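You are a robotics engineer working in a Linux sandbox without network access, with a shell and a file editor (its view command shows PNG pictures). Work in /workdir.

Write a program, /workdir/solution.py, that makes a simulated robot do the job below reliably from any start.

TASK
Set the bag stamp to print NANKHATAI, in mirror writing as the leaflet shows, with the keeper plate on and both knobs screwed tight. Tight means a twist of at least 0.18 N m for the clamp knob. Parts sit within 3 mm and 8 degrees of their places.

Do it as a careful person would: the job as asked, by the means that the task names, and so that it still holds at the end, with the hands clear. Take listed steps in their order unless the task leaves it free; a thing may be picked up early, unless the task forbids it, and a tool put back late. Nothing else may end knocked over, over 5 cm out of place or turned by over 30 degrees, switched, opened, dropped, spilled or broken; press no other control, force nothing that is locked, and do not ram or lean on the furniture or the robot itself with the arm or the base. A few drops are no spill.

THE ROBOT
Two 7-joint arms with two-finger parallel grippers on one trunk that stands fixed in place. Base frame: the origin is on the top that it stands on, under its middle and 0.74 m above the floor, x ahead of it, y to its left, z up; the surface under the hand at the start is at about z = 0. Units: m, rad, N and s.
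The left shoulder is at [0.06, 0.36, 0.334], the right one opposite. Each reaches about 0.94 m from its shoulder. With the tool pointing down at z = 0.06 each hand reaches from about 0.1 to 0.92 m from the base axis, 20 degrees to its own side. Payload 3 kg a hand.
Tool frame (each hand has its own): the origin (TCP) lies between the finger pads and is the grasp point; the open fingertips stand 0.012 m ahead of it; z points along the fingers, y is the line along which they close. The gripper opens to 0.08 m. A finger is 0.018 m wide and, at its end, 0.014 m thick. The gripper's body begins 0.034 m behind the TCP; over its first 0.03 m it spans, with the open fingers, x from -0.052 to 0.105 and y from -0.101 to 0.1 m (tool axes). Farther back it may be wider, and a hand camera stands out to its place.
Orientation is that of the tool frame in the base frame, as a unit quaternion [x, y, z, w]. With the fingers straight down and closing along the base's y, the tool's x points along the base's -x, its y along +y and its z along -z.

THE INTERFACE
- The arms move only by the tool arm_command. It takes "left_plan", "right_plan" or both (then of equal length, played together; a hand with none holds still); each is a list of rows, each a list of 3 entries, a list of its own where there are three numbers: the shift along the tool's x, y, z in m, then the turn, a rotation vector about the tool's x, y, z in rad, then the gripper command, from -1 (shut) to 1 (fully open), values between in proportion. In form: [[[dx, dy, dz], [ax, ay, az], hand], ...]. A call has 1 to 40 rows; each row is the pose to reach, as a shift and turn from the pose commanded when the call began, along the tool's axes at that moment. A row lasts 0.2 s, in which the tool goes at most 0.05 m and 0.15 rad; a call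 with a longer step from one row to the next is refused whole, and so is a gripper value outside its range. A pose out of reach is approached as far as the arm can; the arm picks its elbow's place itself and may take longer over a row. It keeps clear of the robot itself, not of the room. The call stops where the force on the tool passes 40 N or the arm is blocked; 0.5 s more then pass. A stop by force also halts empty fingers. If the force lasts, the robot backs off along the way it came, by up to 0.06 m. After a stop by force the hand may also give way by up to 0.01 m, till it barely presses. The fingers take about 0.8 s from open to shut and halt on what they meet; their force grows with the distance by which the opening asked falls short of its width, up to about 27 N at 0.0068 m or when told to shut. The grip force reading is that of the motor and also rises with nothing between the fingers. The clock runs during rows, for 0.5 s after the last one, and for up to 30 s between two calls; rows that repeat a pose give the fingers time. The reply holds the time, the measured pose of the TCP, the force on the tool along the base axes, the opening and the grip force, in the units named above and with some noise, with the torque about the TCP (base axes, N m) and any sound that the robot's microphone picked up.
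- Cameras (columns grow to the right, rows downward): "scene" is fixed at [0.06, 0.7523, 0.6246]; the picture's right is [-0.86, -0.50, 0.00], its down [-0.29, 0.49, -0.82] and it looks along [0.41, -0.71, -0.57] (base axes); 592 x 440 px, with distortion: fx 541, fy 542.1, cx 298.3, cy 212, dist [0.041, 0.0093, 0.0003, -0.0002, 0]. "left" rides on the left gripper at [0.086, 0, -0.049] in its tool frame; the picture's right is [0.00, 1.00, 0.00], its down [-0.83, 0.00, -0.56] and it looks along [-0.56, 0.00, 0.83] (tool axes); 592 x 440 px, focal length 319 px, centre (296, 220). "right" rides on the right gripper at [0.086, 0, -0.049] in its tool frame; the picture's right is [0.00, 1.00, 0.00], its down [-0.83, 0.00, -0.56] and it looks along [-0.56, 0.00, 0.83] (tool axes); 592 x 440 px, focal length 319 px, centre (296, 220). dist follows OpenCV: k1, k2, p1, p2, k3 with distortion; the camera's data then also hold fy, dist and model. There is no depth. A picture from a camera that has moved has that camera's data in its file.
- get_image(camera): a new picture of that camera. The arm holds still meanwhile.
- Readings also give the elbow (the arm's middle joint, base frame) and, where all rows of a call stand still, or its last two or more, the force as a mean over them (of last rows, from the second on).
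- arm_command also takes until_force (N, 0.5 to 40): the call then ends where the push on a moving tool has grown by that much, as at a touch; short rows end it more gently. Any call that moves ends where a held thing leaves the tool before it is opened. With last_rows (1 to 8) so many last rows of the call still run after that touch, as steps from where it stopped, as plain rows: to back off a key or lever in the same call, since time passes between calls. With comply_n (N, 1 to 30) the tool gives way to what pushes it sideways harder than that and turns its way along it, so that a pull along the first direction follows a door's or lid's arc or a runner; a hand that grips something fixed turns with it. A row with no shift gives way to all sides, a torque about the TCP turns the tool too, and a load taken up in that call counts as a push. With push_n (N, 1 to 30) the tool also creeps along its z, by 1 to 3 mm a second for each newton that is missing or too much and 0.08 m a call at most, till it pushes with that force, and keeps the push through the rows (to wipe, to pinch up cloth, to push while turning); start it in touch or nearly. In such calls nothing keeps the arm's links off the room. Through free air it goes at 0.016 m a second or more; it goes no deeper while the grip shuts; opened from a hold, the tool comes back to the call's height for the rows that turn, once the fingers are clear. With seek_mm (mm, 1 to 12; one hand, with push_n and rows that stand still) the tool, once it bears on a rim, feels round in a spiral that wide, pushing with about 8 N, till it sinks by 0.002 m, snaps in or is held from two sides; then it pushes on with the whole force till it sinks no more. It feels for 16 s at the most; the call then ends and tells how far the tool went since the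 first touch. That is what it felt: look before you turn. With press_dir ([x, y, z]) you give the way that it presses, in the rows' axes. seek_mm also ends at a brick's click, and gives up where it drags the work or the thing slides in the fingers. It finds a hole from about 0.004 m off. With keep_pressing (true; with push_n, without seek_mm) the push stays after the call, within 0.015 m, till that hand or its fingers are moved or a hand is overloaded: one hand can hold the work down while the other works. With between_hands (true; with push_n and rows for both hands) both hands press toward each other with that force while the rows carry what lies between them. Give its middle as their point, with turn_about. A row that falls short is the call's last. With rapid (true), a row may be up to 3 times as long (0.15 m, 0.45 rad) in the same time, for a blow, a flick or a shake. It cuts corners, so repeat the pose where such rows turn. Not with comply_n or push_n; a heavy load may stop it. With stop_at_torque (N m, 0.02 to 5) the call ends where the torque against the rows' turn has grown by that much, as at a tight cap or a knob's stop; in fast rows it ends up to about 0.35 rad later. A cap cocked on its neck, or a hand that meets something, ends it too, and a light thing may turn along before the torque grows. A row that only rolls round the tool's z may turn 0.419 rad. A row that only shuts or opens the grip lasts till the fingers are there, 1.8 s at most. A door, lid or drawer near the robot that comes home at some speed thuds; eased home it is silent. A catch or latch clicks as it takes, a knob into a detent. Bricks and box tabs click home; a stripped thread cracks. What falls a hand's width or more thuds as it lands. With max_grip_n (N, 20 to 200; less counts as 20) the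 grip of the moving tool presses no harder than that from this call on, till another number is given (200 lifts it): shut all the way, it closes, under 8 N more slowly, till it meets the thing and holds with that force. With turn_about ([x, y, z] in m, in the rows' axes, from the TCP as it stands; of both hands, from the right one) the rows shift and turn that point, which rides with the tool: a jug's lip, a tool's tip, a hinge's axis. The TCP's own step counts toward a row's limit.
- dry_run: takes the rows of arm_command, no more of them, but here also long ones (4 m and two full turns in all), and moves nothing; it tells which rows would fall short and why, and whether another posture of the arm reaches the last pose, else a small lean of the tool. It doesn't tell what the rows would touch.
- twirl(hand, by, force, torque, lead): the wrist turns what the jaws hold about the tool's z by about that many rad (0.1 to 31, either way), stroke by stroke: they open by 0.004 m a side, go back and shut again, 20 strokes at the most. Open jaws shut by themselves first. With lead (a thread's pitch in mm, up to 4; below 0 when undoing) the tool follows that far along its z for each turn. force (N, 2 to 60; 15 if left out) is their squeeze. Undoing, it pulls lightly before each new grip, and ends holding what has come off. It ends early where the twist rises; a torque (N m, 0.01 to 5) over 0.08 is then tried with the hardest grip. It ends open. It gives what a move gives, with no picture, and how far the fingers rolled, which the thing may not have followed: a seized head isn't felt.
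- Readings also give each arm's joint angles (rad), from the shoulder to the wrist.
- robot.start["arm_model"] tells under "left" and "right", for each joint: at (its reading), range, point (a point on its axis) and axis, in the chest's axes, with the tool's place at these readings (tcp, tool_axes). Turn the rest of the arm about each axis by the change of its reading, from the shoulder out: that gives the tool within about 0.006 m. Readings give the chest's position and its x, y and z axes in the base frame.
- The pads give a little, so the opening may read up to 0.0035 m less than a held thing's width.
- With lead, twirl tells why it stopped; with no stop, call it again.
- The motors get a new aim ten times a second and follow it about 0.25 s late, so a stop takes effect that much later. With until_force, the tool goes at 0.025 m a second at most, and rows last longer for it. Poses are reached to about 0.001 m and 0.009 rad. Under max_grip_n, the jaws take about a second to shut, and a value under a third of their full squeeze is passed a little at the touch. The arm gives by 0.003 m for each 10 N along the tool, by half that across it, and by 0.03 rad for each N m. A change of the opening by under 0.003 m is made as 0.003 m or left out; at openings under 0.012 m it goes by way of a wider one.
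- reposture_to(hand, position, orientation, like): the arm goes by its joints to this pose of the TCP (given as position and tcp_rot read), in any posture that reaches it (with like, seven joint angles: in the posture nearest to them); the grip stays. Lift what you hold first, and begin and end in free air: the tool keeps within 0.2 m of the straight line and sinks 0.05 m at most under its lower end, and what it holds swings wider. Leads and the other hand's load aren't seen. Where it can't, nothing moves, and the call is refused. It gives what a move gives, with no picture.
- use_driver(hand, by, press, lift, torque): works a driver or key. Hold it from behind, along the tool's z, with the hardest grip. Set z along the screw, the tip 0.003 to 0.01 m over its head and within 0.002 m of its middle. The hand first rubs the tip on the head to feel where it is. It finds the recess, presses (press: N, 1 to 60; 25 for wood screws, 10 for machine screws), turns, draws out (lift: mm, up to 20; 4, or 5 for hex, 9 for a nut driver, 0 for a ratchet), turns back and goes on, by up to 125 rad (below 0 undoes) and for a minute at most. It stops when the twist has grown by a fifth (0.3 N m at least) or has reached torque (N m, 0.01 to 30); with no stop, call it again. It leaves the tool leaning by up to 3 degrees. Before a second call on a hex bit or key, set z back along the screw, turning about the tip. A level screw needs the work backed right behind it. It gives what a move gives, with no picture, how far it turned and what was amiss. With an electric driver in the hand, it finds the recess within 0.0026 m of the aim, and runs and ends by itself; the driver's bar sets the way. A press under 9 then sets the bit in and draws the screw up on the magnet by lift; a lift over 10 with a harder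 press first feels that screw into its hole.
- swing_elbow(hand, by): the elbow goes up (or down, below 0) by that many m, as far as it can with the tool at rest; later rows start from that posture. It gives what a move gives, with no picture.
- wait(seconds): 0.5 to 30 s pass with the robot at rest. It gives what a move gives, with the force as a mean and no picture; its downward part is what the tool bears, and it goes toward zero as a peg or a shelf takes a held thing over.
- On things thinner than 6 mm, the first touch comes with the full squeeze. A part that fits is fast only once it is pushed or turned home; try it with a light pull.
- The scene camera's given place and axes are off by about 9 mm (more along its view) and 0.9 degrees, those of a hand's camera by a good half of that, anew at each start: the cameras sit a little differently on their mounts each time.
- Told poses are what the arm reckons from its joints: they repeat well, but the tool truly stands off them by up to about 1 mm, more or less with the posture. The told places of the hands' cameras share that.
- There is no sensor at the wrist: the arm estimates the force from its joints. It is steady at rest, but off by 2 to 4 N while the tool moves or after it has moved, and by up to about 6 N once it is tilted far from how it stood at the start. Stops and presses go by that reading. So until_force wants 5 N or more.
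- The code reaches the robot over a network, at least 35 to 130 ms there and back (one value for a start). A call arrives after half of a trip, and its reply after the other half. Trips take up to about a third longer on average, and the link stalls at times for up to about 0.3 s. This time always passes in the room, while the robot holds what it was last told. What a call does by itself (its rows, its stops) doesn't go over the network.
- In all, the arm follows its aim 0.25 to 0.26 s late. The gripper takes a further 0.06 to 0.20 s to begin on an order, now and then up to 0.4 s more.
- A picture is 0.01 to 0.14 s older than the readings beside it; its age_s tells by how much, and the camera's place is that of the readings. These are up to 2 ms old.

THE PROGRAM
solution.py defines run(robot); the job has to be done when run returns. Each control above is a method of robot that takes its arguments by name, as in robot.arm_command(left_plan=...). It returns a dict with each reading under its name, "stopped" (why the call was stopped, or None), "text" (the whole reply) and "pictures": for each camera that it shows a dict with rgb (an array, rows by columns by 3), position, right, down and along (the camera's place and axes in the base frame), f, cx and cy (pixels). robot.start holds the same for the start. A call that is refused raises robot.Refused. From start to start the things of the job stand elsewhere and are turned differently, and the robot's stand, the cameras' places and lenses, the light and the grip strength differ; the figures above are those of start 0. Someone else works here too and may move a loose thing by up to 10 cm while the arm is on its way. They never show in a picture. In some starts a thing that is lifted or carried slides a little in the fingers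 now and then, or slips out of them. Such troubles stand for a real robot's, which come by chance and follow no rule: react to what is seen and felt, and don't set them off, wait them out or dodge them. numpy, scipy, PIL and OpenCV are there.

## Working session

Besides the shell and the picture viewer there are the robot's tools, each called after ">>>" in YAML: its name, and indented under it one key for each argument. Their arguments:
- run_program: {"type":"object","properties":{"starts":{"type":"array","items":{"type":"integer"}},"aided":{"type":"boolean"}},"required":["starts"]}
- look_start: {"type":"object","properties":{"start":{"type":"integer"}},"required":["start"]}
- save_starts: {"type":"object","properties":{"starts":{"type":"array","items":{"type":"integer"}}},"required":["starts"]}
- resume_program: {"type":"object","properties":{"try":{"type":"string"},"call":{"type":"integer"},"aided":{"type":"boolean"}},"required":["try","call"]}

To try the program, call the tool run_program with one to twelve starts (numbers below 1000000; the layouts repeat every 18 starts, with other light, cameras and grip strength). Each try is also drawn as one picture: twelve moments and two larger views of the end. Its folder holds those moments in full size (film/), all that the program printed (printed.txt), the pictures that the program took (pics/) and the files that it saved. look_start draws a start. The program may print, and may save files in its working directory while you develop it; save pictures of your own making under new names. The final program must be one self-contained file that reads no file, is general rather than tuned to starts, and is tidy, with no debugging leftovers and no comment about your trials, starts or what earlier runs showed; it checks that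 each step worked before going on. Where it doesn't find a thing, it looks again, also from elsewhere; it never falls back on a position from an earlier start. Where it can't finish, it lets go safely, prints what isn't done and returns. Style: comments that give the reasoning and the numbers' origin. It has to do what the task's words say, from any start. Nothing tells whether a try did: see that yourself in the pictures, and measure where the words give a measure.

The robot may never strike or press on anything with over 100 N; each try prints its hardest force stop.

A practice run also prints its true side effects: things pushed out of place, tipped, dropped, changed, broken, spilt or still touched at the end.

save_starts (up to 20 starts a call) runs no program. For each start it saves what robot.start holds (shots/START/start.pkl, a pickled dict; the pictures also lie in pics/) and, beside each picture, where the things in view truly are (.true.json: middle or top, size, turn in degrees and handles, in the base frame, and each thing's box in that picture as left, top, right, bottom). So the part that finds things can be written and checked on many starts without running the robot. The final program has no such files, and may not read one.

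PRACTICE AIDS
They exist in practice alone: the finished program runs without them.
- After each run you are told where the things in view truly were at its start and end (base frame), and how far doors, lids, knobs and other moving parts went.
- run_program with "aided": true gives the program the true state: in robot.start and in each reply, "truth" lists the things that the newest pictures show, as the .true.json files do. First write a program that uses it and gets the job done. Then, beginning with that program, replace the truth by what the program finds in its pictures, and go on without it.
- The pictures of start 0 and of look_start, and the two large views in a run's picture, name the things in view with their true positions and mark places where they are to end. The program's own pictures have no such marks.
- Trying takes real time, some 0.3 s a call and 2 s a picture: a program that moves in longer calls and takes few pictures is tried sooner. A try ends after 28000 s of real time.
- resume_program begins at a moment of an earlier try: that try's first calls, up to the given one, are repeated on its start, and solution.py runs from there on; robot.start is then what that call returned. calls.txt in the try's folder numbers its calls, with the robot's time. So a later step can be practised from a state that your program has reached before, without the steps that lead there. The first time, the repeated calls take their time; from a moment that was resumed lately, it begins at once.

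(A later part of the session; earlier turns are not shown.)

```bash
cd /workdir; sed -n 330,650p dev/p2_vision.py
```

```text
    points = carry(T, edges.points)
    sight = (view.eye - points) / norm(view.eye - points)[:, None]
    own = sight @ T[:3, :3]
    index = np.flatnonzero((np.sum(own * edges.normal, 1) > 0.12) & (np.sum(own * edges.averted, 1) < 0.08))
    index = index[view.shows(points[index] + 0.002 * sight[index], hidden)]
    if not len(index):
        return index, np.zeros((0, 2)), np.zeros((0, 2)), 0
    px = view.project(points[index])
    tangent = view.project(points[index] + 1e-4 * edges.along[index] @ T[:3, :3].T) - px
    tangent /= np.maximum(norm(tangent), 1e-9)[:, None]
    outward = np.c_[-tangent[:, 1], tangent[:, 0]]
    offsets = np.arange(-reach - 1.5, reach + 1.6, 0.5)
    places = (px[:, None, None] + offsets[:, None, None] * outward[:, None, None]
              + np.array([-1.5, 0, 1.5])[:, None] * tangent[:, None, None])
    colour = sample(view.rgb, places).mean(2)
    step = norm(colour[:, 4:] - colour[:, :-4]) / (norm(colour.mean(1))[:, None] + 30)
    for cue in set(edges.cue[index]) - {""}:
        these = edges.cue[index] == cue
        level = view.amount(cue, places[these]).mean(2)
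        fall = np.maximum(level[:, :-4] - level[:, 4:], 0)
        # A map's edge lies a little off where a bright neighbour bleeds over; that of brass by 1.5 px.
        about = ndimage.maximum_filter1d(fall, 7 if cue == "brass" else 3)
        step[these] = fall * 0.3 if reach > 3 else step[these] * (0.15 + about)
    offsets = offsets[2:-2]
    peak = (step[:, 1:-1] >= step[:, :-2]) & (step[:, 1:-1] > step[:, 2:])
    liked = step[:, 1:-1] * peak * np.exp(-0.5 * (offsets[1:-1] / (reach + 0.5)) ** 2)
    k, rows = liked.argmax(1) + 1, np.arange(len(index))
    left, top, right = step[rows, k - 1], step[rows, k], step[rows, k + 1]
    found = offsets[k] + 0.25 * (right - left) / np.maximum(2 * top - left - right, 1e-9)
    good = liked.max(1) > 0.025
    return index[good], (px + found[:, None] * outward)[good], outward[good], len(index)


def fit_edges(views, shape, place, spread, reaches, others=NOTHING):
    """Robust least squares over a few numbers, all starting at 0, that place a shape in pictures.

    place(numbers) gives the shape's pose, or one for each view; spread tells how far off each
    number may be; others are further boxes that hide edges. Returns the numbers, the share of the
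    visible edge points that found their edge, and how many did.
    """
    spread = np.asarray(spread, float)
    poses = lambda x: np.broadcast_to(place(x), (len(views), 4, 4))
    x = np.zeros(len(spread))
    for reach in reaches:
        # The shape's own boxes are shrunk a little, so that they don't hide their own edges.
        inner = shape.solid.grown(-0.001)
        found = [find_edges(view, shape.edges, T, reach, inner.at(T) + others)
                 for view, T in zip(views, poses(x))]

        def misses(x):
            return np.concatenate([
                np.sum((view.project(carry(T, shape.edges.points[index])) - px) * outward, 1)
                for view, T, (index, px, outward, _) in zip(views, poses(x), found)])

        miss = misses(x)
        J = np.column_stack([(misses(x + d) - miss) / 1e-3 for d in np.diag(spread * 1e-3)])
        change = np.zeros(len(x))
        for scale in np.maximum(reach * np.array([1, 0.5, 0.3, 0.2, 0.2]), 0.5):
            # Neighbouring points err alike, so each counts as good to 1.5 px against the spread.
            weight = 1 / (1 + ((miss + J @ change) / scale) ** 2) ** 2 / 1.5 ** 2
            change = -np.linalg.solve(J.T * weight @ J + np.eye(len(x)), J.T * weight @ miss + x / spread)
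        x = x + change * spread
    # An edge counts as found within a pixel, or close up within the shapes' own accuracy.
    near = [np.full(len(f[0]), max(1, 0.00055 * view.f / norm(view.eye - T[:3, 3])))
            for view, T, f in zip(views, poses(x), found)]
    hits = int(np.sum(np.abs(misses(x)) < np.concatenate(near)))
    return x, hits / max(sum(f[3] for f in found), 1), hits


def fit_level(views, shape, T, reaches, others=NOTHING, spread=(0.008, 0.008, 0.0002, 0.1)):
    """Fits a shape that may slide and turn on its support. Returns the pose, share and hits."""
    about = shift(*shape.middle(T))
    place = lambda x: about @ flat(*x) @ inv(about) @ T
    x, share, hits = fit_edges(views, shape, place, spread, reaches, others)
    return place(x), share, hits


def fit_held(view, shape, held):
    """Where a held thing really is, in tool axes; also the share and number of edge points found.

    The pads fix its side and two of its turns. It may have turned about their axis and slid between
    them, above all downward. One view tells little along the line of sight, so the thing is taken
    to sit as before unless a fit that lets it slide is clearly better.
    """
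    down = view.tool[2, :3] * [-1, 0, -1]
    down /= norm(down)
    across = np.cross([0, 1, 0], down)
    if shape.cue == "cream":
        shape = replace(shape, edges=shape.edges + BEVEL)
    reaches = [16, 10, 6, 4, 3] if shape is PLATE else [6, 4, 3, 2]     # the plate comes very close

    def fit(slid, tilted, spread):
        def moved(x):
            slide = (slid + x[0]) * down + x[1] * across + [0, x[2], 0]
            return shift(*slide) @ twist(np.r_[0, 0, 0, x[3:] + [0, tilted, 0]]) @ held

        x, share, hits = fit_edges([view], shape, lambda x: view.tool @ moved(x), spread, reaches)
        return moved(x), share, hits

    quality = lambda found: found[1] * found[2]
    stayed = fit(0, 0, [0.0005, 0.0003, 0.0007, 0.015, 0.005, 0.015])
    slid = max((fit(by, tilt * DEG, [0.003, 0.002, 0.0007, 0.015, 0.06, 0.015])
                for by in (0, 0.003, 0.006, 0.009) for tilt in (0, -4, 4)), key=quality)
    return slid if quality(slid) > 1.25 * quality(stayed) else stayed


def fit_holder(view, shape, T, others):
    """Refits the holder in a close view. Its dividers show several edges side by side, so the fit
    starts from several places along it."""
    spread = (0.003, 0.003, 0.0003, 0.03)
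    fits = [fit_level([view], shape, T @ shift(dx * MM, 0, -T[2, 3]), reaches, others, spread)
            for dx, reaches in ((0, [14, 8, 4, 2, 2]), *[(dx, [5, 3, 2, 2]) for dx in (0, -1.2, 1.2, -2.5, 2.5)])]
    return max(fits, key=lambda fit: fit[1] * fit[2])


def calibrate(camera, views, T):
    """Finds where the camera sits, and the holder with it, from views of it from all sides."""
    def place(x):
        # Moving the camera on its mount looks the same as moving the holder the other way.
        return [view.T @ inv(view.tool @ MOUNT @ twist(x[:6])) @ T @ flat(*x[6:]) for view in views]

    # The mounts are said to be off by some 5 mm, more along the view, and by half a degree.
    spread = [0.005, 0.005, 0.008] + [0.5 * DEG] * 3 + [0.01, 0.01, 1e-5, 0.06]
    camera.mount = MOUNT
    x, share, _ = fit_edges(views, HOLDER, place, spread, [20, 20, 14, 8, 5, 3, 2, 2])
    camera.mount = MOUNT @ twist(x[:6])
    return T @ flat(*x[6:]), share


# ----------------------------------------------------------------------------------------------
# Finding large things in a map of the table
# ----------------------------------------------------------------------------------------------

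CELL = 0.004
GRID = np.stack(np.meshgrid(np.arange(0.06, 0.74, CELL), np.arange(-0.68, 0.72, CELL), indexing="ij"), -1)


def table_map(views, cue, z):
    """A map on the level z from above: 1 where the material is, -1 where not, 0 where unseen."""
    points = raised(GRID.reshape(-1, 2), z)
    total, weights = np.zeros(len(points)), np.full(len(points), 1e-9)
    for view in views:
        weight = view.shows(points) / norm(points - view.eye) ** 6
        px = view.project(points).reshape(GRID.shape)
        total += weight * (sample(blur(view.maps[cue], 1.2), px).ravel() / 127.5 - 1)
        weights += weight
    return (total / weights).reshape(GRID.shape[:2]).astype(np.float32)


def match_map(image, inside, border, yaws):
    """The place and turn at which the map is high in one rectangle and low in the rest of a larger.

    Both are (x0, x1, y0, y1) in mm. Returns x, y, yaw and a score that is 1 for a perfect match.
    """
    half = int(np.hypot(np.abs(border[:2]).max(), np.abs(border[2:]).max()) * MM / CELL) + 1
    offsets = (np.indices((2 * half + 1,) * 2).transpose(1, 2, 0) - half) * CELL / MM
    best = (0, 0, 0, -1)
    for yaw in yaws:
        x, y = (offsets @ rot(2, yaw)[:2, :2]).transpose(2, 0, 1)
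        core, whole = ((x > a) & (x < b) & (y > c) & (y < d) for a, b, c, d in (inside, border))
        kernel = (core / core.sum() - (whole & ~core) / (whole & ~core).sum()) / 2
        score = cv2.filter2D(image, -1, kernel, borderType=cv2.BORDER_CONSTANT)
        if score.max() > best[3]:
            best = (*GRID[np.unravel_index(score.argmax(), score.shape)], yaw, score.max())
    return best


def find_oblong(views, shape, cue, x, y, z):
    """A thing of one colour with these half sizes and its top at z (mm), or None."""
    *place, yaw, score = match_map(table_map(views, cue, z * MM), (-x, x, -y, y),
                                   (-x - 14, x + 14, -y - 14, y + 14), np.arange(0, 180, 3) * DEG)
    top = shape.edges.points[:, 2].max()
    return flat(*place, z * MM - top, yaw) if score > 0.4 else None


def find_plate(views, others=NOTHING):
    """The plate wherever it lies, from views from two sides; or None. It counts as level unless a
    tilt fits clearly better."""
    T = find_oblong(views, PLATE, "brass", 133, 21, 20)
    if T is None:
        return None
    level, tilted = (fit_edges(views, PLATE, lambda x: T @ twist(x), [0.01, 0.01, 0.015, tilt, tilt, 0.06],
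                               [24, 16, 10, 6, 4, 3, 2, 2], others) for tilt in (1e-4, 0.1))
    x, share, _ = tilted if tilted[1] > 1.25 * level[1] else level
    return T @ twist(x) if share > 0.45 else None


def find_leaflet(views):
    """The leaflet's foot line: paper behind it, and none before it or to its sides."""
    x, y, yaw, score = match_map(table_map(views, "grey", 0), (0, 50, -212, 212),
                                 (-24, 50, -260, 260), np.arange(-21, 22, 3) * DEG)
    return flat(x, y, 0, yaw) if score > 0.4 else None


# ----------------------------------------------------------------------------------------------
# Finding blocks and knobs by painting them
# ----------------------------------------------------------------------------------------------

RED_WEIGHT = 2.5    # red is told more surely than cream, whose sides take on the wood's colour


class Patch:
    """A square of a view round a point, `half` mm to each side, at `fine` pixels to the mm.

    `body` and `red` tell for each pixel how it speaks for (1) or against (-1) the shape's colour and
    red; both are 0 outside the picture and behind the hand. `letter` is what it says for a letter's
    field, which need not be red all over.
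    """

    def __init__(self, view, point, cue, half, fine):
        self.view, self.size = view, int(2 * half * fine)
        self.scale = fine * view.depth(point) / MM / view.f
        self.origin = view.project(point) - self.size / 2 / self.scale
        px = self.origin + np.stack(np.meshgrid(*[np.arange(self.size)] * 2), -1) / self.scale
        self.seen = ((px > 0) & (px < view.size - 1)).all(-1).astype(np.float32)
        for corners in view.in_hand.corners:
            fill_hull(self.seen, self.project(corners), 0)
        self.body, self.red = ((2 * view.amount(c, px) - 1) * self.seen for c in (cue, "red"))
        self.letter = np.maximum(RED_WEIGHT * self.red, self.body).clip(min=-0.5)

    def project(self, points):
        return (self.view.project(points) - self.origin) * self.scale

    def paint(self, shape, T):
        """An image that is 1 on the shape's body and 2 on its letter."""
        image = np.zeros((self.size, self.size), np.uint8)

        def letter():
            for z in np.linspace(BODY_TOP, TYPE_HEIGHT, 3):
                outlines = [self.project(carry(T, raised(line, z) * MM)) for line in shape.glyph]
                cv2.fillPoly(image, [fixed(px) for px in outlines], 2, shift=4)

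        faces_camera = carry(inv(T), self.view.eye)[2] > BODY_TOP * MM
        if shape.glyph and not faces_camera:
            letter()
        for part in shape.parts:
            fill_hull(image, self.project(carry(T, part)), 1)
        if shape.glyph and faces_camera:
            letter()
        return image

    def evidence(self, shape, T):
        """The sum of what speaks for the shape there, and the number of pixels seen of it."""
        image = self.paint(shape, T)
        return np.array([self.body[image == 1].sum() + self.letter[image == 2].sum(),
                         self.seen[image > 0].sum() + 1])


LETTER_FIELD = block_shape([oblong(6.5, 8.5)])

# What a blob of each colour may give away: a block's letter, a block whose letter faces away, a knob.
ANY_LETTER = block_shape([oblong(6, 8)])
SOUGHT = {"red": ANY_LETTER, "pale": replace(ANY_LETTER, mark=(0, 0, 0.013)), "dark": KNOB}

# How a thing may lie, and whether it then leans on something. A block stands, lies on its broad
# side, or on its narrow side with the letter 8 degrees down, as its foot is the wider part.
BLOCK_LIES = ([(np.eye(4), False), (spin(1, np.pi / 2), False), (spin(0, 98 * DEG), False),
               (spin(0, np.pi), False)]
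              + [(spin(axis, angle * DEG), True) for axis in (0, 1) for angle in (25, 62, 118)]
              + [(spin(1, np.pi / 2) @ spin(2, angle * DEG), True) for angle in (-28, 28)])
KNOB_LIES = [(np.eye(4), False), (spin(0, np.pi / 2), False), (spin(0, 20 * DEG), True),
             (spin(0, 40 * DEG), True)]


def guess_poses(view, px, shape, level):
    """For each way that the thing at this blob may lie, the pose that matches best and whether it
    leans; the best first."""
    is_block = shape is not KNOB
    patch = Patch(view, view.on_plane(px, level + 0.015), shape.cue, 46 if is_block else 34, 0.8)
    steps = np.array(list(itertools.product(range(-7, 8), repeat=2)))
    moved = np.array([np.roll([patch.body, patch.letter], -step, (2, 1)).ravel() for step in steps])
    guesses = []
    for lie, leans in BLOCK_LIES if is_block else KNOB_LIES:
        poses, paintings = [], []
        for yaw in np.arange(0, 360, 10 if is_block else 30) * DEG:
            T = shape.rest(spin(2, yaw) @ lie, level)
            mark = carry(T, shape.mark)
            poses.append(shift(*view.on_plane(px, mark[2]) - mark) @ T)
            image = patch.paint(shape, poses[-1])
            paintings.append(np.ravel([image == 1, image == 2]))
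        scores = np.array(paintings, np.float32) @ moved.T
        k, step = np.unravel_index(scores.argmax(), scores.shape)
        mark = carry(poses[k], shape.mark)
        T = shift(*view.on_plane(px + steps[step] / patch.scale, mark[2]) - mark) @ poses[k]
        guesses.append((scores.max(), T, leans))
    return [guess[1:] for guess in sorted(guesses, key=lambda guess: -guess[0])]


def fit_lying(views, shape, T, level, leans, reaches, others=NOTHING):
    """Fits a small thing that touches the level; only a leaning one may change its tilt."""
    about, tilt = shift(*shape.middle(T)), 0.2 if leans else 1e-4
    place = lambda x: shape.rest(about @ twist(np.r_[x[:2], 0, x[2:]]) @ inv(about) @ T, level)
    x, share, hits = fit_edges(views, shape, place, [0.003, 0.003, tilt, tilt, 0.15], reaches, others)
    return place(x), share, hits


def read_letter(views, T):
    """The letter whose outline correlates best with the red on a block, and the block's pose with
    that letter's top toward +y; also that correlation and its lead over the next best reading.

    Pictures disagree by up to a millimetre, so each may shift by that much.
    """
    readings = [(letter, turned) for letter in BLOCKS
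                for turned in ([T] if letter in SAME_UPSIDE_DOWN else [T, T @ HALF_TURN])]
    scores, weights = np.zeros(len(readings)), 1e-9
    for view in views:
        patch = Patch(view, carry(T, BLANK.mark), "cream", 18, 3)
        field = (patch.paint(LETTER_FIELD, T) == 2) & (patch.seen > 0)
        if field.sum() < 0.7 * (patch.paint(LETTER_FIELD, T) == 2).sum() + 100:
            continue
        drawn = [blur((patch.paint(BLOCKS[letter], turned) == 2).astype(np.float32), patch.scale)[field]
                 for letter, turned in readings]
        shown = [np.roll(patch.red, step, (0, 1))[field]
                 for step in itertools.product(range(-4, 5), repeat=2)]
        drawn, shown = (a - a.mean(1, keepdims=True) for a in map(np.array, (drawn, shown)))
        weight = field.sum() / patch.scale ** 2
        scores += weight * (drawn @ shown.T / (np.outer(norm(drawn), norm(shown)) + 1e-6)).max(1)
        weights += weight
    second, best = np.argsort(scores)[-2:]
    return *readings[best], scores[best] / weights, (scores[best] - scores[second]) / weights
```

```bash
cd /workdir; cat dev/p3_scene.py
```

```text
# ----------------------------------------------------------------------------------------------
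# What is known of the table
# ----------------------------------------------------------------------------------------------

# The trunk's round foot, the bracket on it and its pole; and the feet of the arms.
STAND = Boxes.mm((-55, 55, -55, 55, 0, 90), (-200, 75, -32, 32, 0, 125), (-200, 40, -30, 30, 0, 700),
                 (-60, 135, 290, 430, 0, 200), (-60, 135, -430, -290, 0, 200))
UNSEEN = Boxes.mm((120, 760, -680, 700, 0, 65), (430, 760, -450, 360, 0, 170),
                  (500, 760, -450, 360, 0, 275))            # all that may be there before looking
CLOSE = 0.28        # within this distance a letter's stroke is three pixels wide or more


@dataclass(eq=False)
class Thing:
    """A part of the stamp: its pose and the level that it touches.

    It is `sure` once its height and tilt are known, which takes views from two directions.
    """
    shape: Shape
    T: np.ndarray
    level: float = 0.0
    leans: bool = False
    sure: bool = False
    letter: str = ""
    looks: int = 0      # close looks at it that have left doubt

    @property
    def solid(self):
        return self.shape.solid.at(self.T)

    @property
    def middle(self):
        return self.shape.middle(self.T)

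    @property
    def is_block(self):
        return self.shape.cue == "cream"

    @property
    def upright(self):
        return self.T[2, 2] > np.cos(8 * DEG)

    def __str__(self):
        name = {"cream": "block " + self.letter, "dark": "knob", "brass": "plate"}[self.shape.cue]
        return name.strip()


def pocket(k):
    """The k-th letter's place in the holder. A stamp is set from right to left."""
    return shift((len(WORD) // 2 - k) * PITCH * MM, 0, POCKET_FLOOR * MM)


def two_directions(views, point):
    """Whether two of the views see the point from close by, and 20 degrees or more apart."""
    sights = np.array([view.eye - point for view in views]).reshape(-1, 3)
    sights = (sights / norm(sights)[:, None])[norm(sights) < CLOSE]
    return (sights @ sights.T).min(initial=1) < np.cos(20 * DEG)


def weigh(views, shape, T):
    """How far the colours bear a small shape out: in mm^2 a view, and as a share of its area."""
    patches = [Patch(view, shape.middle(T), shape.cue, 26, 2) for view in views]
    total, area = sum(patch.evidence(shape, T) for patch in patches)
    return float(total / 4 / len(views)), float(total / area)


class Scene:
    def __init__(self):
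        self.holder = self.leaflet = self.mat = self.board = self.plate_home = None     # poses
        self.cloth = NOTHING
        self.plate = None       # while it lies about
        self.loose = []         # blocks and knobs that lie about
        self.fitted = {}        # what has been put on the holder, by place, in the holder's frame

    @property
    def blocks(self):
        return [thing for thing in self.loose if thing.is_block]

    @property
    def knobs(self):
        return [thing for thing in self.loose if not thing.is_block]

    def complete(self):
        """Whether all parts are accounted for: the word's letters, two spare ones and two knobs."""
        return len(self.loose) + sum(place.shape is not PLATE for place in self.fitted) >= len(WORD) + 4

    def doubtful(self):
        """The things whose pose or letter wants a closer look, and hasn't had three."""
        return [thing for thing in self.loose if thing.looks < 3
                and (not thing.sure or thing.is_block and thing.upright and not thing.letter)]

    def add(self, thing):
        if thing.shape is PLATE:
            self.plate = thing
        else:
            self.loose.append(thing)

    def remove(self, thing):
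        if thing is self.plate:
            self.plate = None
        else:
            self.loose.remove(thing)

    def on_holder(self, thing):
        """Whether the thing is on the holder, or so near that it would be in the fingers' way."""
        return thing.solid.gaps(HOLDER.solid.at(self.holder)).min() < 0.015

    def note_fitted(self, place):
        """Counts a part as fitted if it has been seen sitting in this place."""
        for thing, seat in itertools.product(self.loose + [self.plate], place.seats):
            if thing and thing.sure and thing.shape is place.shape and place.holds(inv(self.holder @ seat) @ thing.T):
                self.remove(thing)
                thing.T, self.fitted[place] = seat, thing
                return True
        return False

    def stamp(self):
        """The holder's shape with the edges of the letters and the plate that are on it."""
        edges, solid = POCKETS.edges, HOLLOW
        for thing in self.fitted.values():
            edges += thing.shape.edges[thing.shape.edges.cue != ""].at(thing.T)
            solid += thing.solid
        return Shape(edges, solid)

    def walls(self):
        """The table stands in a corner. The wall ahead may be anywhere behind the leaflet's stand."""
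        ahead = 650 if self.leaflet is None else self.leaflet[0, 3] / MM + 190
        return Boxes.mm((ahead, 900, -1500, 1500, 0, 1500), (-500, 900, -800, -680, 0, 1500))

    def supports(self, holder=HOLDER.solid):
        """The large things that something may lie on or lean against."""
        known = ((MAT.solid, self.mat), (BOARD.solid, self.board), (RESTS, self.plate_home), (holder, self.holder))
        return sum((solid.at(T) for solid, T in known if T is not None), NOTHING)

    def screens(self):
        """The things with red on them that are no part of the job."""
        return self.cloth + (NOTHING if self.leaflet is None else LEAFLET.solid.at(self.leaflet))

    def upright_things(self):
        return self.screens() + self.walls() + STAND

    def parts_on(self, but=None):
        """What has been put on the holder."""
        return sum((thing.solid.at(self.holder) for thing in self.fitted.values() if thing is not but), NOTHING)

    def things(self, but=None):
        return sum((thing.solid for thing in self.loose + [self.plate] if thing not in (but, None)),
                   self.parts_on(but))

    def round_plate(self):
        """What hides the plate's edges. Letters in its window spoil those next to them as well."""
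        return self.things(but=self.plate).grown(0.003)

    def fixtures(self):
        return TABLE + self.upright_things() + self.supports() + (UNSEEN if self.leaflet is None else NOTHING)

    def obstacles(self, but=None):
        return self.fixtures() + self.things(but)

    def bearers(self, holder=HOLDER.solid):
        """All that is broad enough to bear a block or a knob."""
        boxes = self.supports(holder) + self.parts_on() + (self.plate.solid if self.plate else NOTHING)
        return boxes[boxes.half[:, :2].min(1) > 0.004]

    def levels(self, point):
        """The heights of the table and of what could bear a thing within its length of the point."""
        boxes = self.bearers(HOLLOW)
        near = norm(np.maximum(np.abs(boxes.local(point)) - boxes.half, 0)[:, :2]) < 0.025
        return sorted({0.0, *np.round(boxes.T[:, 2, 3] + boxes.half[:, 2], 3)[near].tolist()})

    def is_possible(self, shape, T, level, leans):
        """A thing can't cut into another, float beside one, or lean on nothing."""
        solid = shape.solid.at(shift(z=0.002) @ T)
        under = np.r_[shape.middle(T)[:2], level - 0.002]
        borne = level == 0 or self.bearers().distance(under) < 0.004
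        propped = solid.gaps(self.supports() + self.things()).min() < 0.005
        return solid.gaps(self.bearers(HOLLOW)).min() > -0.003 and borne and (propped or not leans)

    def has_room_for(self, thing, margin=0.002):
        """Whether a thing that was seen is another than the known ones."""
        return (self.things().distance(thing.middle) > margin
                and thing.solid.gaps(self.parts_on()).min() > -0.002)

    # Large things

    def map_large_things(self, views):
        """Places the boards, the plate, the leaflet and the cloth, as far as the views show them."""
        def find(shape, cue, *size):
            T = find_oblong(views, shape, cue, *size)
            return None if T is None else fit_level(views, shape, T, [8, 4, 2])[0]

        self.mat, self.board = find(MAT, "grey", 110, 110, 8), find(BOARD, "green", 140, 85, 8)
        self.leaflet = fit_level(views, LEAFLET, self.leaflet, [14, 8, 4, 2])[0]
        T = find_plate(views)
        if T is not None:
            self.plate, self.plate_home = Thing(PLATE, T), T
        # The checked cloth is the patch that is not wood round the place where red is dense.
        known = (self.supports() + self.upright_things()).distance(raised(GRID.reshape(-1, 2), 0.01))
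        free = known.reshape(GRID.shape[:2]) > 0.012
        dense = blur(np.float32(free & (table_map(views, "red", 0.02) > 0)), 0.02 / CELL) > 0.15
        near = ndimage.distance_transform_edt(~dense) < 0.09 / CELL
        other = ndimage.binary_opening(table_map(views, "wood", 0.02) < 0, iterations=2)
        cloth = ndimage.binary_propagation(dense & other, mask=other & near & free)
        for row in range(0, len(cloth), 4):
            xy = GRID[row:row + 4][cloth[row:row + 4]] / MM
            if len(xy):
                self.cloth += Boxes.mm((*np.c_[xy.min(0) - 2, xy.max(0) + 2].ravel(), 0, 35))

    # Blocks and knobs

    def blobs(self, view, cue):
        """Pixels in the middle of patches of that colour that have about the size of the sought."""
        if cue == "red":
            _, _, stats, px = cv2.connectedComponentsWithStats(np.uint8(view.maps[cue] > 127))
            px, size, least, most = px[1:], np.sqrt(stats[1:, cv2.CC_STAT_AREA]), 0.0012, 0.03
        else:
            patch = np.uint8(blur(view.maps[cue], 1.5) > 127)
            patch = cv2.morphologyEx(patch, cv2.MORPH_CLOSE, np.ones((7, 7) if cue == "dark" else 1))
            radius = blur(cv2.distanceTransform(patch, cv2.DIST_L2, 5), 1)
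            peaks = (radius == ndimage.maximum_filter(radius, 31)) & (radius > 4)
            px, size, least, most = np.argwhere(peaks)[:, ::-1] * 1.0, radius[peaks], 0.0055, 0.018
        points = view.on_plane(px, 0.02)
        size, distance = size * view.depth(points) / view.f, norm(points - view.eye)
        screens = self.upright_things().grown(0.008)
        if cue == "dark" and self.mat is not None:
            screens += MAT.solid.at(shift(z=0.016) @ self.mat)
        keep = (view.shows(points, screens, margin=8) & (size > least) & (size < most)
                & (distance < 0.45) & (view.eye[2] - 0.02 > 0.5 * distance))
        return list(zip(px[keep], points[keep]))

    def explains(self, view, px):
        """Whether a known thing covers this pixel."""
        return self.things().grown(0.002).hide(view.eye, view.on_plane(px[None], 0))[0]

    def identify(self, view, px, sought, views):
        """The thing at a blob, in the pose that suits the views best; None if there is none."""
        point, shape = view.on_plane(px, 0.02), KNOB if sought is KNOB else BLANK
        others = self.things() + self.screens()
        near = [v for v in views if v is not view and v.shows(point[None], others, 20)[0]
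                and v.steepness(point) > 0.5]
        views = [view] + sorted(near, key=lambda v: norm(v.eye - point))[:3]
        levels = self.levels(point)
        # One view can leave a tilt ambiguous, so the guesses come from two.
        guesses = [(view, *guess) for guess in guess_poses(view, px, sought, levels[0])[:5]]
        point = carry(guesses[0][1], sought.mark)
        for v in views[1:2]:
            guesses += [(v, *guess) for guess in guess_poses(v, v.project(point), sought, levels[0])[:3]]
        found = []
        for (v, start, leans), level in itertools.product(guesses, levels):
            mark = carry(start, sought.mark)
            start = shift(*v.on_plane(v.project(mark), mark[2] + level - levels[0]) - mark) @ start
            T = fit_lying([v], shape, start, level, leans, [4, 2], others)[0]
            T, share, hits = fit_lying(views, shape, T, level, leans, [5, 3, 2, 2], others)
            colour, part = weigh(views, sought, T)
            # An edge point found counts as much as 8 mm^2 of colour, one missed against it; the
            # rarer and the impossible poses have to be better by a margin.
            score = colour + 8 * hits * (2 - 1 / max(share, 0.1)) / len(views)
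            score -= 60 * leans + 250 * (not self.is_possible(shape, T, level, leans))
            found.append((score, part, share, Thing(shape, T, level, leans)))
        score, part, share, thing = max(found, key=lambda entry: entry[0])
        thing.dbg = [(round(f[0]), round(f[1], 2), round(f[2], 2), round(np.arccos(f[3].T[2, 2].clip(-1, 1)) / DEG), f[3].level) for f in sorted(found, key=lambda e: -e[0])[:3]]  # DEBUG
        self.last = thing  # DEBUG
        # Pictures disagree a little, so the edges of the best pose are checked in each on its own.
        _, shares, hits = zip(*[fit_lying([v], shape, thing.T, thing.level, False, [3, 2], others)
                                for v in views])
        share = np.average(shares, weights=np.add(hits, 1))
        thing.dbg.insert(0, (round(score), round(part, 2), round(float(share), 2), max(hits)))  # DEBUG
        if part < 0.25 or share < 0.58 or max(hits) < 25:
            return None
        thing.sure = two_directions(views, thing.middle)
        self.read(thing, views)
        return thing

    def read(self, thing, views):
        """Names a standing block's letter if the views leave no doubt."""
        views = [view for view in views
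                 if view.steepness(thing.middle) > 0.6 and norm(view.eye - thing.middle) < CLOSE]
        if thing.is_block and thing.upright and views and not thing.letter:
            letter, T, match, lead = read_letter(views, thing.T)
            if match > 0.7 and lead > 0.07:
                thing.letter, thing.shape, thing.T = letter, BLOCKS[letter], T

    def discover(self, views):
        """Adds the blocks and knobs that the views show and that are not known yet."""
        for cue, sought in SOUGHT.items():
            blobs = [(norm(point - view.eye) / view.steepness(point) ** 2, view, px)
                     for view in views for px, point in self.blobs(view, cue)]
            for _, view, px in sorted(blobs, key=lambda blob: blob[0]):
                if not self.complete() and not self.explains(view, px):
                    thing = self.identify(view, px, sought, views)
                    if thing and self.has_room_for(thing):
                        self.loose.append(thing)
                    else: self.rejected.append((cue, view.on_plane(px, .02), self.last.dbg[0]))  # DEBUG

    def confirm(self, thing, view):
        """Whether the view shows the thing where it is known to lie; if so it refines the pose."""
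        others = self.things(thing) + self.screens()
        T, share, hits = fit_lying([view], thing.shape, thing.T, thing.level, False, [5, 3, 2], others)
        self.checks.append((str(thing), round(share, 2), hits, round(weigh([view], thing.shape, T)[1], 2), round(apart(T, thing.T)[0] / MM, 1)))  # DEBUG
        # Colour is the weaker witness: a block's top looks grey in the sun, and its sides like wood.
        if share < 0.5 or hits < 15 or share + weigh([view], thing.shape, T)[1] / 2 < 0.6:
            return False
        thing.T = T
        self.read(thing, [view])
        return True

    def still_there(self, thing, view):
        """Brings all that the view shows up to date; tells whether this thing is where it was."""
        if thing.shape is PLATE:
            T, share, hits = fit_level([view], PLATE, thing.T, [10, 6, 3, 2], self.round_plate())
            self.checks.append((str(thing), round(share, 2), hits, round(apart(T, thing.T)[0] / MM, 1)))  # DEBUG
            thing.sure = share > 0.55 and hits > 40
            thing.T = T if thing.sure else thing.T
            self.update([view])
            return thing.sure
        there = self.confirm(thing, view)
        self.update([view], but=thing if there else None)
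        thing.sure &= there
        return there

    def update(self, views, but=None):
        """Checks the loose things that the views show well, and looks for new ones.

        A thing that is not confirmed stays on the list, unsure, till its place is seen empty or
        something is found there afresh.
        """
        doubted = []
        for thing in self.loose:
            corners, others = carry(thing.T, thing.shape.corners), self.things(thing) + self.screens()
            clear = [view for view in views if view.shows(corners, others).mean() > 0.7
                     and view.steepness(thing.middle) > 0.4 and norm(view.eye - thing.middle) < 0.36]
            if not clear or thing is but:
                continue
            view = min(clear, key=lambda view: norm(view.eye - thing.middle))
            second_look = not thing.sure and two_directions(clear, thing.middle)
            if second_look or not self.confirm(thing, view):
                doubted.append((thing, weigh(clear, thing.shape, thing.T)[1] < -0.5))
        for thing, _ in doubted:
            self.loose.remove(thing)
        self.discover(views)
        for thing, gone in doubted:
            if not gone and self.has_room_for(thing, 0.008):
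                thing.sure = False
                self.loose.append(thing)
Scene.rejected = []; Scene.checks = []  # DEBUG
```

```bash
cd /workdir; cat dev/p4_plan.py
```

```text
# ----------------------------------------------------------------------------------------------
# Ways to hold a thing and to set it down
# ----------------------------------------------------------------------------------------------

HOVER = 0.055       # the hand looks from this high over a grasp, clear of the tallest block
PLAY = 0.010        # the fingers open this much wider than the thing, if there is room
KNOB_OPENING = 0.034    # between strokes; wider, the fingers would meet the last letter
ALL_ROUND = np.arange(0, 360, 30) * DEG
ON_ITS_SIDE = 8     # the cost of setting a thing down other than upright
ARM_WEIGHT = 0.3    # what the arm's comfort counts beside the safety of a grasp
RESTING = np.array([(0, 0, 1), (1, 0, 0), (-1, 0, 0), (0, 0.99, -0.139), (0, -0.99, -0.139)])  # what may point up
HAND_OUTLINE = np.unique((PALM + fingers(0.02)).corners.reshape(-1, 3) * [1, 0, 1], axis=0)


def lifted(P, by):
    """Tool poses moved upward, in the plane of the pads so that these pass the thing freely."""
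    up = np.array([0, 0, 1]) - P[..., 2, 1, None] * P[..., :3, 1]
    return pose(by * up / norm(up)[..., None]) @ P


def lowest(T, points):
    """The height of the lowest of the points, for each of the poses T."""
    return (T[..., 2, :3] @ points.T).min(-1) + T[..., 2, 3]


def tightness(gap, weight):
    """A cost for coming nearer than 5 mm, the sum of what pictures and arm may be off by."""
    return np.where(gap > 0.0008, weight * np.maximum(1 - gap / 0.005, 0), np.inf)


def settled(shape, T, level):
    """The pose into which a thing tips when it is let go so: the nearest way that it can rest."""
    up = RESTING[np.argmax(RESTING @ T[2, :3])]
    axis = np.cross(T[:3, :3] @ up, [0, 0, 1])
    about = shift(*shape.middle(T))
    return shape.rest(about @ twist(np.r_[0, 0, 0, axis]) @ inv(about) @ T, level)


def stances(shape, held):
    """How to set down a thing that is held so (in tool axes): tool poses over the origin, costs.

    The hand can tilt by about 33 degrees with its camera down and by 62 with it up before it meets
    the table, which together is just enough to stand a lying block up. A block may be let go a few
    degrees off upright; it tips only at 20. Failing that, the thing is laid on a side.
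    """
    ups = held[:, :3, :3] @ RESTING.T
    best, cheapest = np.zeros_like(held), np.full(len(held), np.inf)
    for side, lean in itertools.product(range(len(RESTING)), (0, 2, -2, 4, -4, 7, -7)):
        x, y, z = ups[..., side].T
        P = DOWN @ spin(1, np.arctan2(x, -z) + lean * DEG)
        P[:, 2, 3] = -lowest(P @ held, shape.corners)
        P[:, 0, 3] = -(P @ held @ [*shape.middle(np.eye(4)), 1])[:, 0]
        cost = ON_ITS_SIDE * (side > 0) + 0.2 * abs(lean) + tightness(lowest(P, HAND_OUTLINE), 2)
        better = (cost < cheapest) & (P[:, 2, 2] < 0) & (np.abs(y) < 0.25)
        best[better], cheapest[better] = P[better], cost[better]
    return best, cheapest


@dataclass
class Grasps:
    """Tool poses in a thing's frame. Those of one `family` differ only by a shift.

    Each has the width between the pads, a cost, and further costs for setting the thing down and
    for fitting it to the holder.
    """
    T: np.ndarray
    family: np.ndarray
    width: np.ndarray
    cost: np.ndarray
    setting: np.ndarray
    fitting: np.ndarray

    def ranked(self, T, to_fit):
        """The grasps that keep the hand off the table with the thing at T, best first, and costs."""
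        poses = T @ self.T
        tilt, roll = np.arccos(np.clip(-poses[:, 2, 2], -1, 1)), np.abs(poses[:, 2, 1])
        cost = self.cost + (self.fitting if to_fit else self.setting) + 2 * tilt + 2 * roll
        index = np.flatnonzero(np.isfinite(cost) & (tilt < 72 * DEG) & (roll < 0.72))
        index = index[lowest(poses[index], HAND_OUTLINE) > 0.0008]
        index = index[np.argsort(cost[index])]
        return index, cost[index]


def face(x, z0, z1):
    """Points 2 mm apart on a flat side, `x` mm to both sides of its middle."""
    return np.array(list(itertools.product(np.arange(1 - x, x, 2), [0], np.arange(z0 + 1, z1, 2)))) * MM


def side_grasps(shape, width, frames, step, side, avoid=np.zeros((0, 3)), fits=lambda T: False):
    """Grasps across two opposite sides, along the y of each frame and at any tilt about it.

    The more of `side` the pads cover the better, and they must keep off `avoid`. `fits` tells
    which of the grasps leave room for fitting the thing.
    """
    tilts, x, z = (a.ravel() for a in np.meshgrid(np.arange(0, 360, step), np.arange(-14, 15, 2),
                                                  np.arange(-8, 33, 2)))
    T = pose(np.c_[x, 0 * x, z] * MM) @ DOWN @ spin(1, tilts * DEG)

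    def under_pad(points, margin):
        x, z = (np.float32(row[:, :3]) @ np.float32(points.T) + row[:, 3:] for row in inv(T).swapaxes(0, 1)[::2])
        return (np.abs(x) < 0.009 + margin) & (z > -0.009) & (z < 0.012 + margin)

    cover = under_pad(side, 0).mean(1)
    cover /= cover.max()
    # The thing stays 6 mm clear of the palm, and a round one has to lie well within the pads' width.
    off_centre = np.abs(inv(T)[:, 0] @ [*side.mean(0), 1])
    keep = ((cover > 0.27) & ~under_pad(avoid, 0.0025).any(1) & ((off_centre < 0.004) | (shape is not KNOB))
            & (lowest(inv(frames[0] @ T), shape.corners) > -0.028))
    each = lambda values: np.tile(values[keep], len(frames))
    T = (frames[:, None] @ T[keep]).reshape(-1, 4, 4)
    family = each(tilts) + 360 * np.repeat(np.arange(len(frames)), keep.sum()) + 1j * width
    return Grasps(T, family, np.full(len(T), width), 1.5 / each(cover) - 1.5 + 0.03 * np.abs(each(x)),
                  stances(shape, inv(T))[1], np.where(fits(T), 0, np.full(len(T), np.inf)))


def all_grasps():
    """The grasps of blocks, knobs and the plate, by their colour."""
    # A block goes into its pocket held across the holder, by its body, with the hand above its foot.
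    across = side_grasps(BLANK, 0.019, spin(2, [0, np.pi]), 3, face(7, FOOT_TOP, BODY_TOP), face(7, 0, FOOT_TOP),
                         lambda T: (lowest(T, HAND_OUTLINE) > 0.0115) & (T[:, 2, 2] < -0.7))
    along = side_grasps(BLANK, 0.014, spin(2, [np.pi / 2, -np.pi / 2]), 3, face(9, 0, BODY_TOP))
    ends = shift(z=TYPE_HEIGHT / 2 * MM) @ spin(0, [np.pi / 2, -np.pi / 2]) @ shift(z=-0.015)
    by_ends = side_grasps(BLANK, 0.031, ends, 6, face(6, 7, 23))
    by_foot = side_grasps(BLANK, 0.024, spin(2, [0, np.pi]), 3, face(7, 1, FOOT_TOP))
    kinds = (across, along, by_ends, by_foot)
    block = Grasps(*map(np.concatenate, zip(*(vars(kind).values() for kind in kinds))))
    # A knob is screwed about the tool's own axis.
    knob = side_grasps(KNOB, 0.025, spin(2, np.arange(0, 360, 15) * DEG), 6, face(3, 2, KNOB_TOP),
                       fits=lambda T: (T[:, 2, 2] < -0.999) & (norm(T[:, :2, 3]) == 0) & (T[:, 2, 3] > 0.013))
    # The plate is held across its width with the fingertips 5 mm below it. It hangs level when held
    # near its middle; 14 mm off that, the camera has the end of the window in view.
    x, z, turns = (a.ravel() for a in np.meshgrid([-14, -30, 0, 20], [7, 9, 11, 13], [0, 180]))
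    plate = Grasps(spin(2, turns * DEG) @ pose(np.c_[x, 0 * x, z] * MM) @ DOWN, turns + 1j * x,
                   np.full(len(x), 0.042), 0.1 * np.abs(x + 14) + 0.3 * (z - 7), 0.0 * x, 0.0 * x)
    return {"cream": block, "dark": knob, "brass": plate}


@dataclass
class Plan:
    """A way to take a thing: the tool's pose in the thing's frame, and the fingers' settings."""
    arm: Arm
    thing: Thing
    grasp: np.ndarray
    width: float
    opening: float
    cost: float


class Planner:
    """Chooses grasps, places to set things down, and strokes.

    `failed` lists the arms and tool poses that have been tried in vain, so that a second attempt
    goes about it differently.
    """

    def __init__(self, scene):
        self.scene, self.grasps, self.failed = scene, all_grasps(), []

    def room(self, thing, poses, opening):
        """A cost for the hand's nearness to other things; most for those that could be upset."""
        points = np.array(poses)[:, :3, 3]
        middle = points.mean(0)
        within = norm(points - middle).max() + 0.2
        return sum(tightness(hand_gap(poses, opening, boxes.near(middle, within), 0.005), weight)
                   for boxes, weight in ((self.scene.fixtures(), 1), (self.scene.things(but=thing), 4)))

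    def effort(self, arm, thing, P):
        """The arm's cost for coming down to the pose P."""
        misses = [apart(P, Q) for tried, Q in self.failed if tried is arm]
        return (ARM_WEIGHT * arm.effort([lifted(P, HOVER), P], self.scene.obstacles(but=thing))
                + sum(3 * np.exp(-distance / 0.02 - angle / 0.3) for distance, angle in misses))

    def seat_room(self, thing, poses, width):
        """The hand's room at a seat, shut and opened; taken a little above, as it may stop there."""
        poses = lifted(poses, 0.006 if thing.shape is PLATE else 0.002)
        shut = self.room(thing, poses, width) if thing.is_block else 0
        return 0.5 * np.minimum(shut, 8) + self.room(thing, poses, width + 0.008)

    def grasp(self, arm, thing, seats=None):
        """The best plan for taking the thing, or None.

        With `seats`, the grasp must suit fitting the thing, at one of these poses if any are given;
        else it must suit setting the thing down.
        """
        grasps = self.grasps[thing.shape.cue]
        index, cost = grasps.ranked(thing.T, seats is not None)
        best, tried = Plan(arm, thing, None, 0, 0, np.inf), defaultdict(list)
        for first in range(0, len(index), 300):
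            if cost[first] > best.cost - 0.8:
                break
            chunk, found = index[first:first + 300], []
            for width in set(grasps.width[chunk]):
                these = grasps.width[chunk] == width
                G, base = grasps.T[chunk[these]], cost[first:first + 300][these]
                if seats:
                    base = base + np.min([self.seat_room(thing, seat @ G, width) for seat in seats], 0)
                for play, extra in ((PLAY, 0), (0.006, 1)):
                    total = base + extra + self.room(thing, thing.T @ G, width + play)
                    found += [(c, i, width + play) for c, i in zip(total, chunk[these]) if c < np.inf]
            for total, i, opening in sorted(found):
                # Nearly equal grasps fare alike with the arm, so only the best of a family is tried;
                # but close to the arm's own column a few millimetres decide.
                P = thing.T @ grasps.T[i]
                out = min(norm(P[:2, 3] - arm.chain.shoulder[:2]), 0.2)
                if total > best.cost - 0.8 or any(cheaper <= total and out < before + 0.003
                                                  for cheaper, before in tried[grasps.family[i]]):
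                    continue
                if self.room(thing, [lifted(P, by) for by in (0.012, 0.025, 0.04, HOVER)], opening).max() > total:
                    continue
                tried[grasps.family[i]].append((total, out))
                total += self.effort(arm, thing, P)
                if seats and total < best.cost:
                    total += min(self.effort(arm, thing, seat @ grasps.T[i]) for seat in seats)
                if total < best.cost:
                    best = Plan(arm, thing, grasps.T[i], grasps.width[i], opening, total)
        return best if best.cost < np.inf else None

    def seat(self, arm, thing, seats, held):
        """Which of the seats suits the arm best with the thing held so; None if none will do."""
        poses = np.array(seats) @ inv(held)
        costs = self.seat_room(thing, poses, arm.width) + [self.effort(arm, thing, P) for P in poses]
        return costs.argmin() if costs.min() < np.inf else None

    def spots(self, arm, reach):
        """Level places on the table or the mat with `reach` of room round them, clear of the walls,
        the leaflet and the arms' feet by a hand's breadth."""
        scene = self.scene
        xy = np.array(list(itertools.product(np.arange(0.2, 0.6, 0.015), np.arange(-0.55, 0.5, 0.015))))
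        spots = raised(xy, 0.004)
        keep = scene.supports().distance(spots) > reach - 0.01
        if scene.mat is not None:
            on_mat = MAT.solid.at(scene.mat).grown([-reach / 2, -reach / 2, 0]).distance(spots) < 0
            keep, spots[on_mat, 2] = keep | on_mat, 0.012
        keep &= scene.things().distance(spots) > reach
        keep &= (scene.screens() + scene.walls()).distance(spots + [0, 0, 0.06]) > reach + 0.07
        keep &= np.minimum(*(norm(xy - a.chain.shoulder[:2]) for a in (arm, arm.other))) > 0.25
        return spots[keep] - [0, 0, 0.004]

    def spot(self, arm, thing, held):
        """The tool pose for setting the thing down near the hand, at a place and turn from which it
        can be taken up again in the best way; and the level there. None if there is no room."""
        if thing.shape is PLATE:
            return self.on_rests(arm, thing, held)
        (stance,), (cost,) = stances(thing.shape, held[None])
        spots = self.spots(arm, 0.045)
        if cost == np.inf or not len(spots):
            return None
        grasps = self.grasps[thing.shape.cue]
        again = grasps.ranked(stance @ held, to_fit=cost < ON_ITS_SIDE)[0][0]
        uses = ((stance, arm.width + PLAY), (stance @ held @ grasps.T[again], grasps.width[again] + PLAY))
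        way = 3 * norm(spots[:, :2] - arm.T[:2, 3])
        spots, way = spots[np.argsort(way)], np.sort(way)
        best, cheapest = None, np.inf
        for first, yaw in itertools.product(range(0, len(spots), 80), np.arange(0, 360, 20) * DEG):
            if way[first] > cheapest - 0.8:
                break
            places, cost = pose(spots[first:first + 80], rot(2, yaw)), way[first:first + 80]
            for P, opening in uses:
                # A further 10 mm from other things leave room for the poses to change a little.
                cost = (cost + self.room(thing, lifted(places @ P, 0.001), opening)
                        + (hand_gap(places @ P, opening, self.scene.things(), 0.015) < 0.015))
            if cost.min() < cheapest - 0.8:
                place = places[cost.argmin()]
                total = cost.min() + sum(self.effort(arm, thing, place @ P) for P, _ in uses)
                if total < cheapest:
                    best, cheapest = (place @ stance, place[2, 3]), total
        return best

    def on_rests(self, arm, plate, held):
        """The same for the plate, which goes back on its rests."""
        T = self.scene.plate_home
        k = self.seat(arm, plate, [T, T @ HALF_TURN], held)
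        return None if k is None else ((T, T @ HALF_TURN)[k] @ inv(held), T[2, 3])

    def strokes(self, arm, stud):
        """How to turn a knob with the TCP at this point: the tool's poses above it and along a stroke,
        or None; and a cost.

        The open fingers must pass the last letter, and the hand the leaflet and the other hand.
        """
        scene, step = self.scene, 15 * DEG
        poses = shift(*stud) @ DOWN @ spin(2, np.arange(24) * step)
        letters = sum((thing.solid.at(scene.holder) for thing in scene.fitted.values() if thing.is_block), NOTHING)
        tall = scene.upright_things() + PALM.grown(0.01).at(arm.other.chain.tool(arm.other.q))
        free = (hand_gap(poses, KNOB_OPENING, letters) > 0.002) & (hand_gap(poses, 0.04, tall) > 0.008)
        best, cheapest = None, np.inf
        for count, first in itertools.product((10, 8, 6, 4, 2), range(24)):
            shortness = 0.5 * (10 - count)
            if shortness < cheapest - 2.5 and np.roll(free, -first)[:count + 1].all():
                way = [lifted(poses[first], HOVER), *np.roll(poses, -first, 0)[:count + 1:2]]
                cost = shortness + arm.effort(way, scene.obstacles())
                if cost < cheapest:
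                    best, cheapest = way, cost
        return best, cheapest

    def steadying(self, arms, stud):
        """Which arm is to hold the stamp down while the other turns the knob at this point, and its
        pose in the holder's frame; None if no two ways go together.

        The shut fingers press on one of the far letters: these stand highest, so the hand can lean
        away to any side.
        """
        holder = self.scene.holder
        end = -np.sign(carry(inv(holder), stud)[0])
        grasps = np.array([flat(end * k * PITCH * MM, 0, (POCKET_FLOOR + TYPE_HEIGHT) * MM, yaw) @ DOWN
                           @ spin(1, tilt * DEG) @ shift(0.009 * np.sign(tilt), 0, -0.012)
                           for k, yaw, tilt in itertools.product((4, 2), ALL_ROUND, (0, -25, 25, 45))])
        poses = holder @ grasps
        # The turning hand sweeps 115 mm round the stud; the farther the other keeps from that the better.
        away = norm(PALM.at(poses).corners[..., :2] - stud[:2]).reshape(len(poses), -1).min(1)
        costs = 30 * np.maximum(0.19 - away, 0) + sum(self.room(None, lifted(poses, by), 0) for by in (0.005, HOVER))
        options = [(costs[k] + self.effort(arm, None, poses[k]), arm, k)
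                   for arm in arms for k in np.argsort(costs)[:30] if costs[k] < np.inf]
        best, cheapest = None, np.inf
        for cost, arm, k in sorted(options, key=lambda option: option[0]):
            descent = [lifted(poses[k], HOVER), poses[k]]
            path = cost < cheapest - 3 and next(arm.ways(descent, may_wander=False), None)
            if path:
                # The strokes are planned as if this arm were there already.
                real, arm.q = arm.q, arm.chain.follow(path[-1][None], *descent)[0][0]
                way, turning = self.strokes(arm.other, stud)
                if cost + turning < cheapest and next(arm.other.ways(way, may_wander=False), None):
                    best, cheapest = (arm, grasps[k]), cost + turning
                arm.q = real
        return best
```

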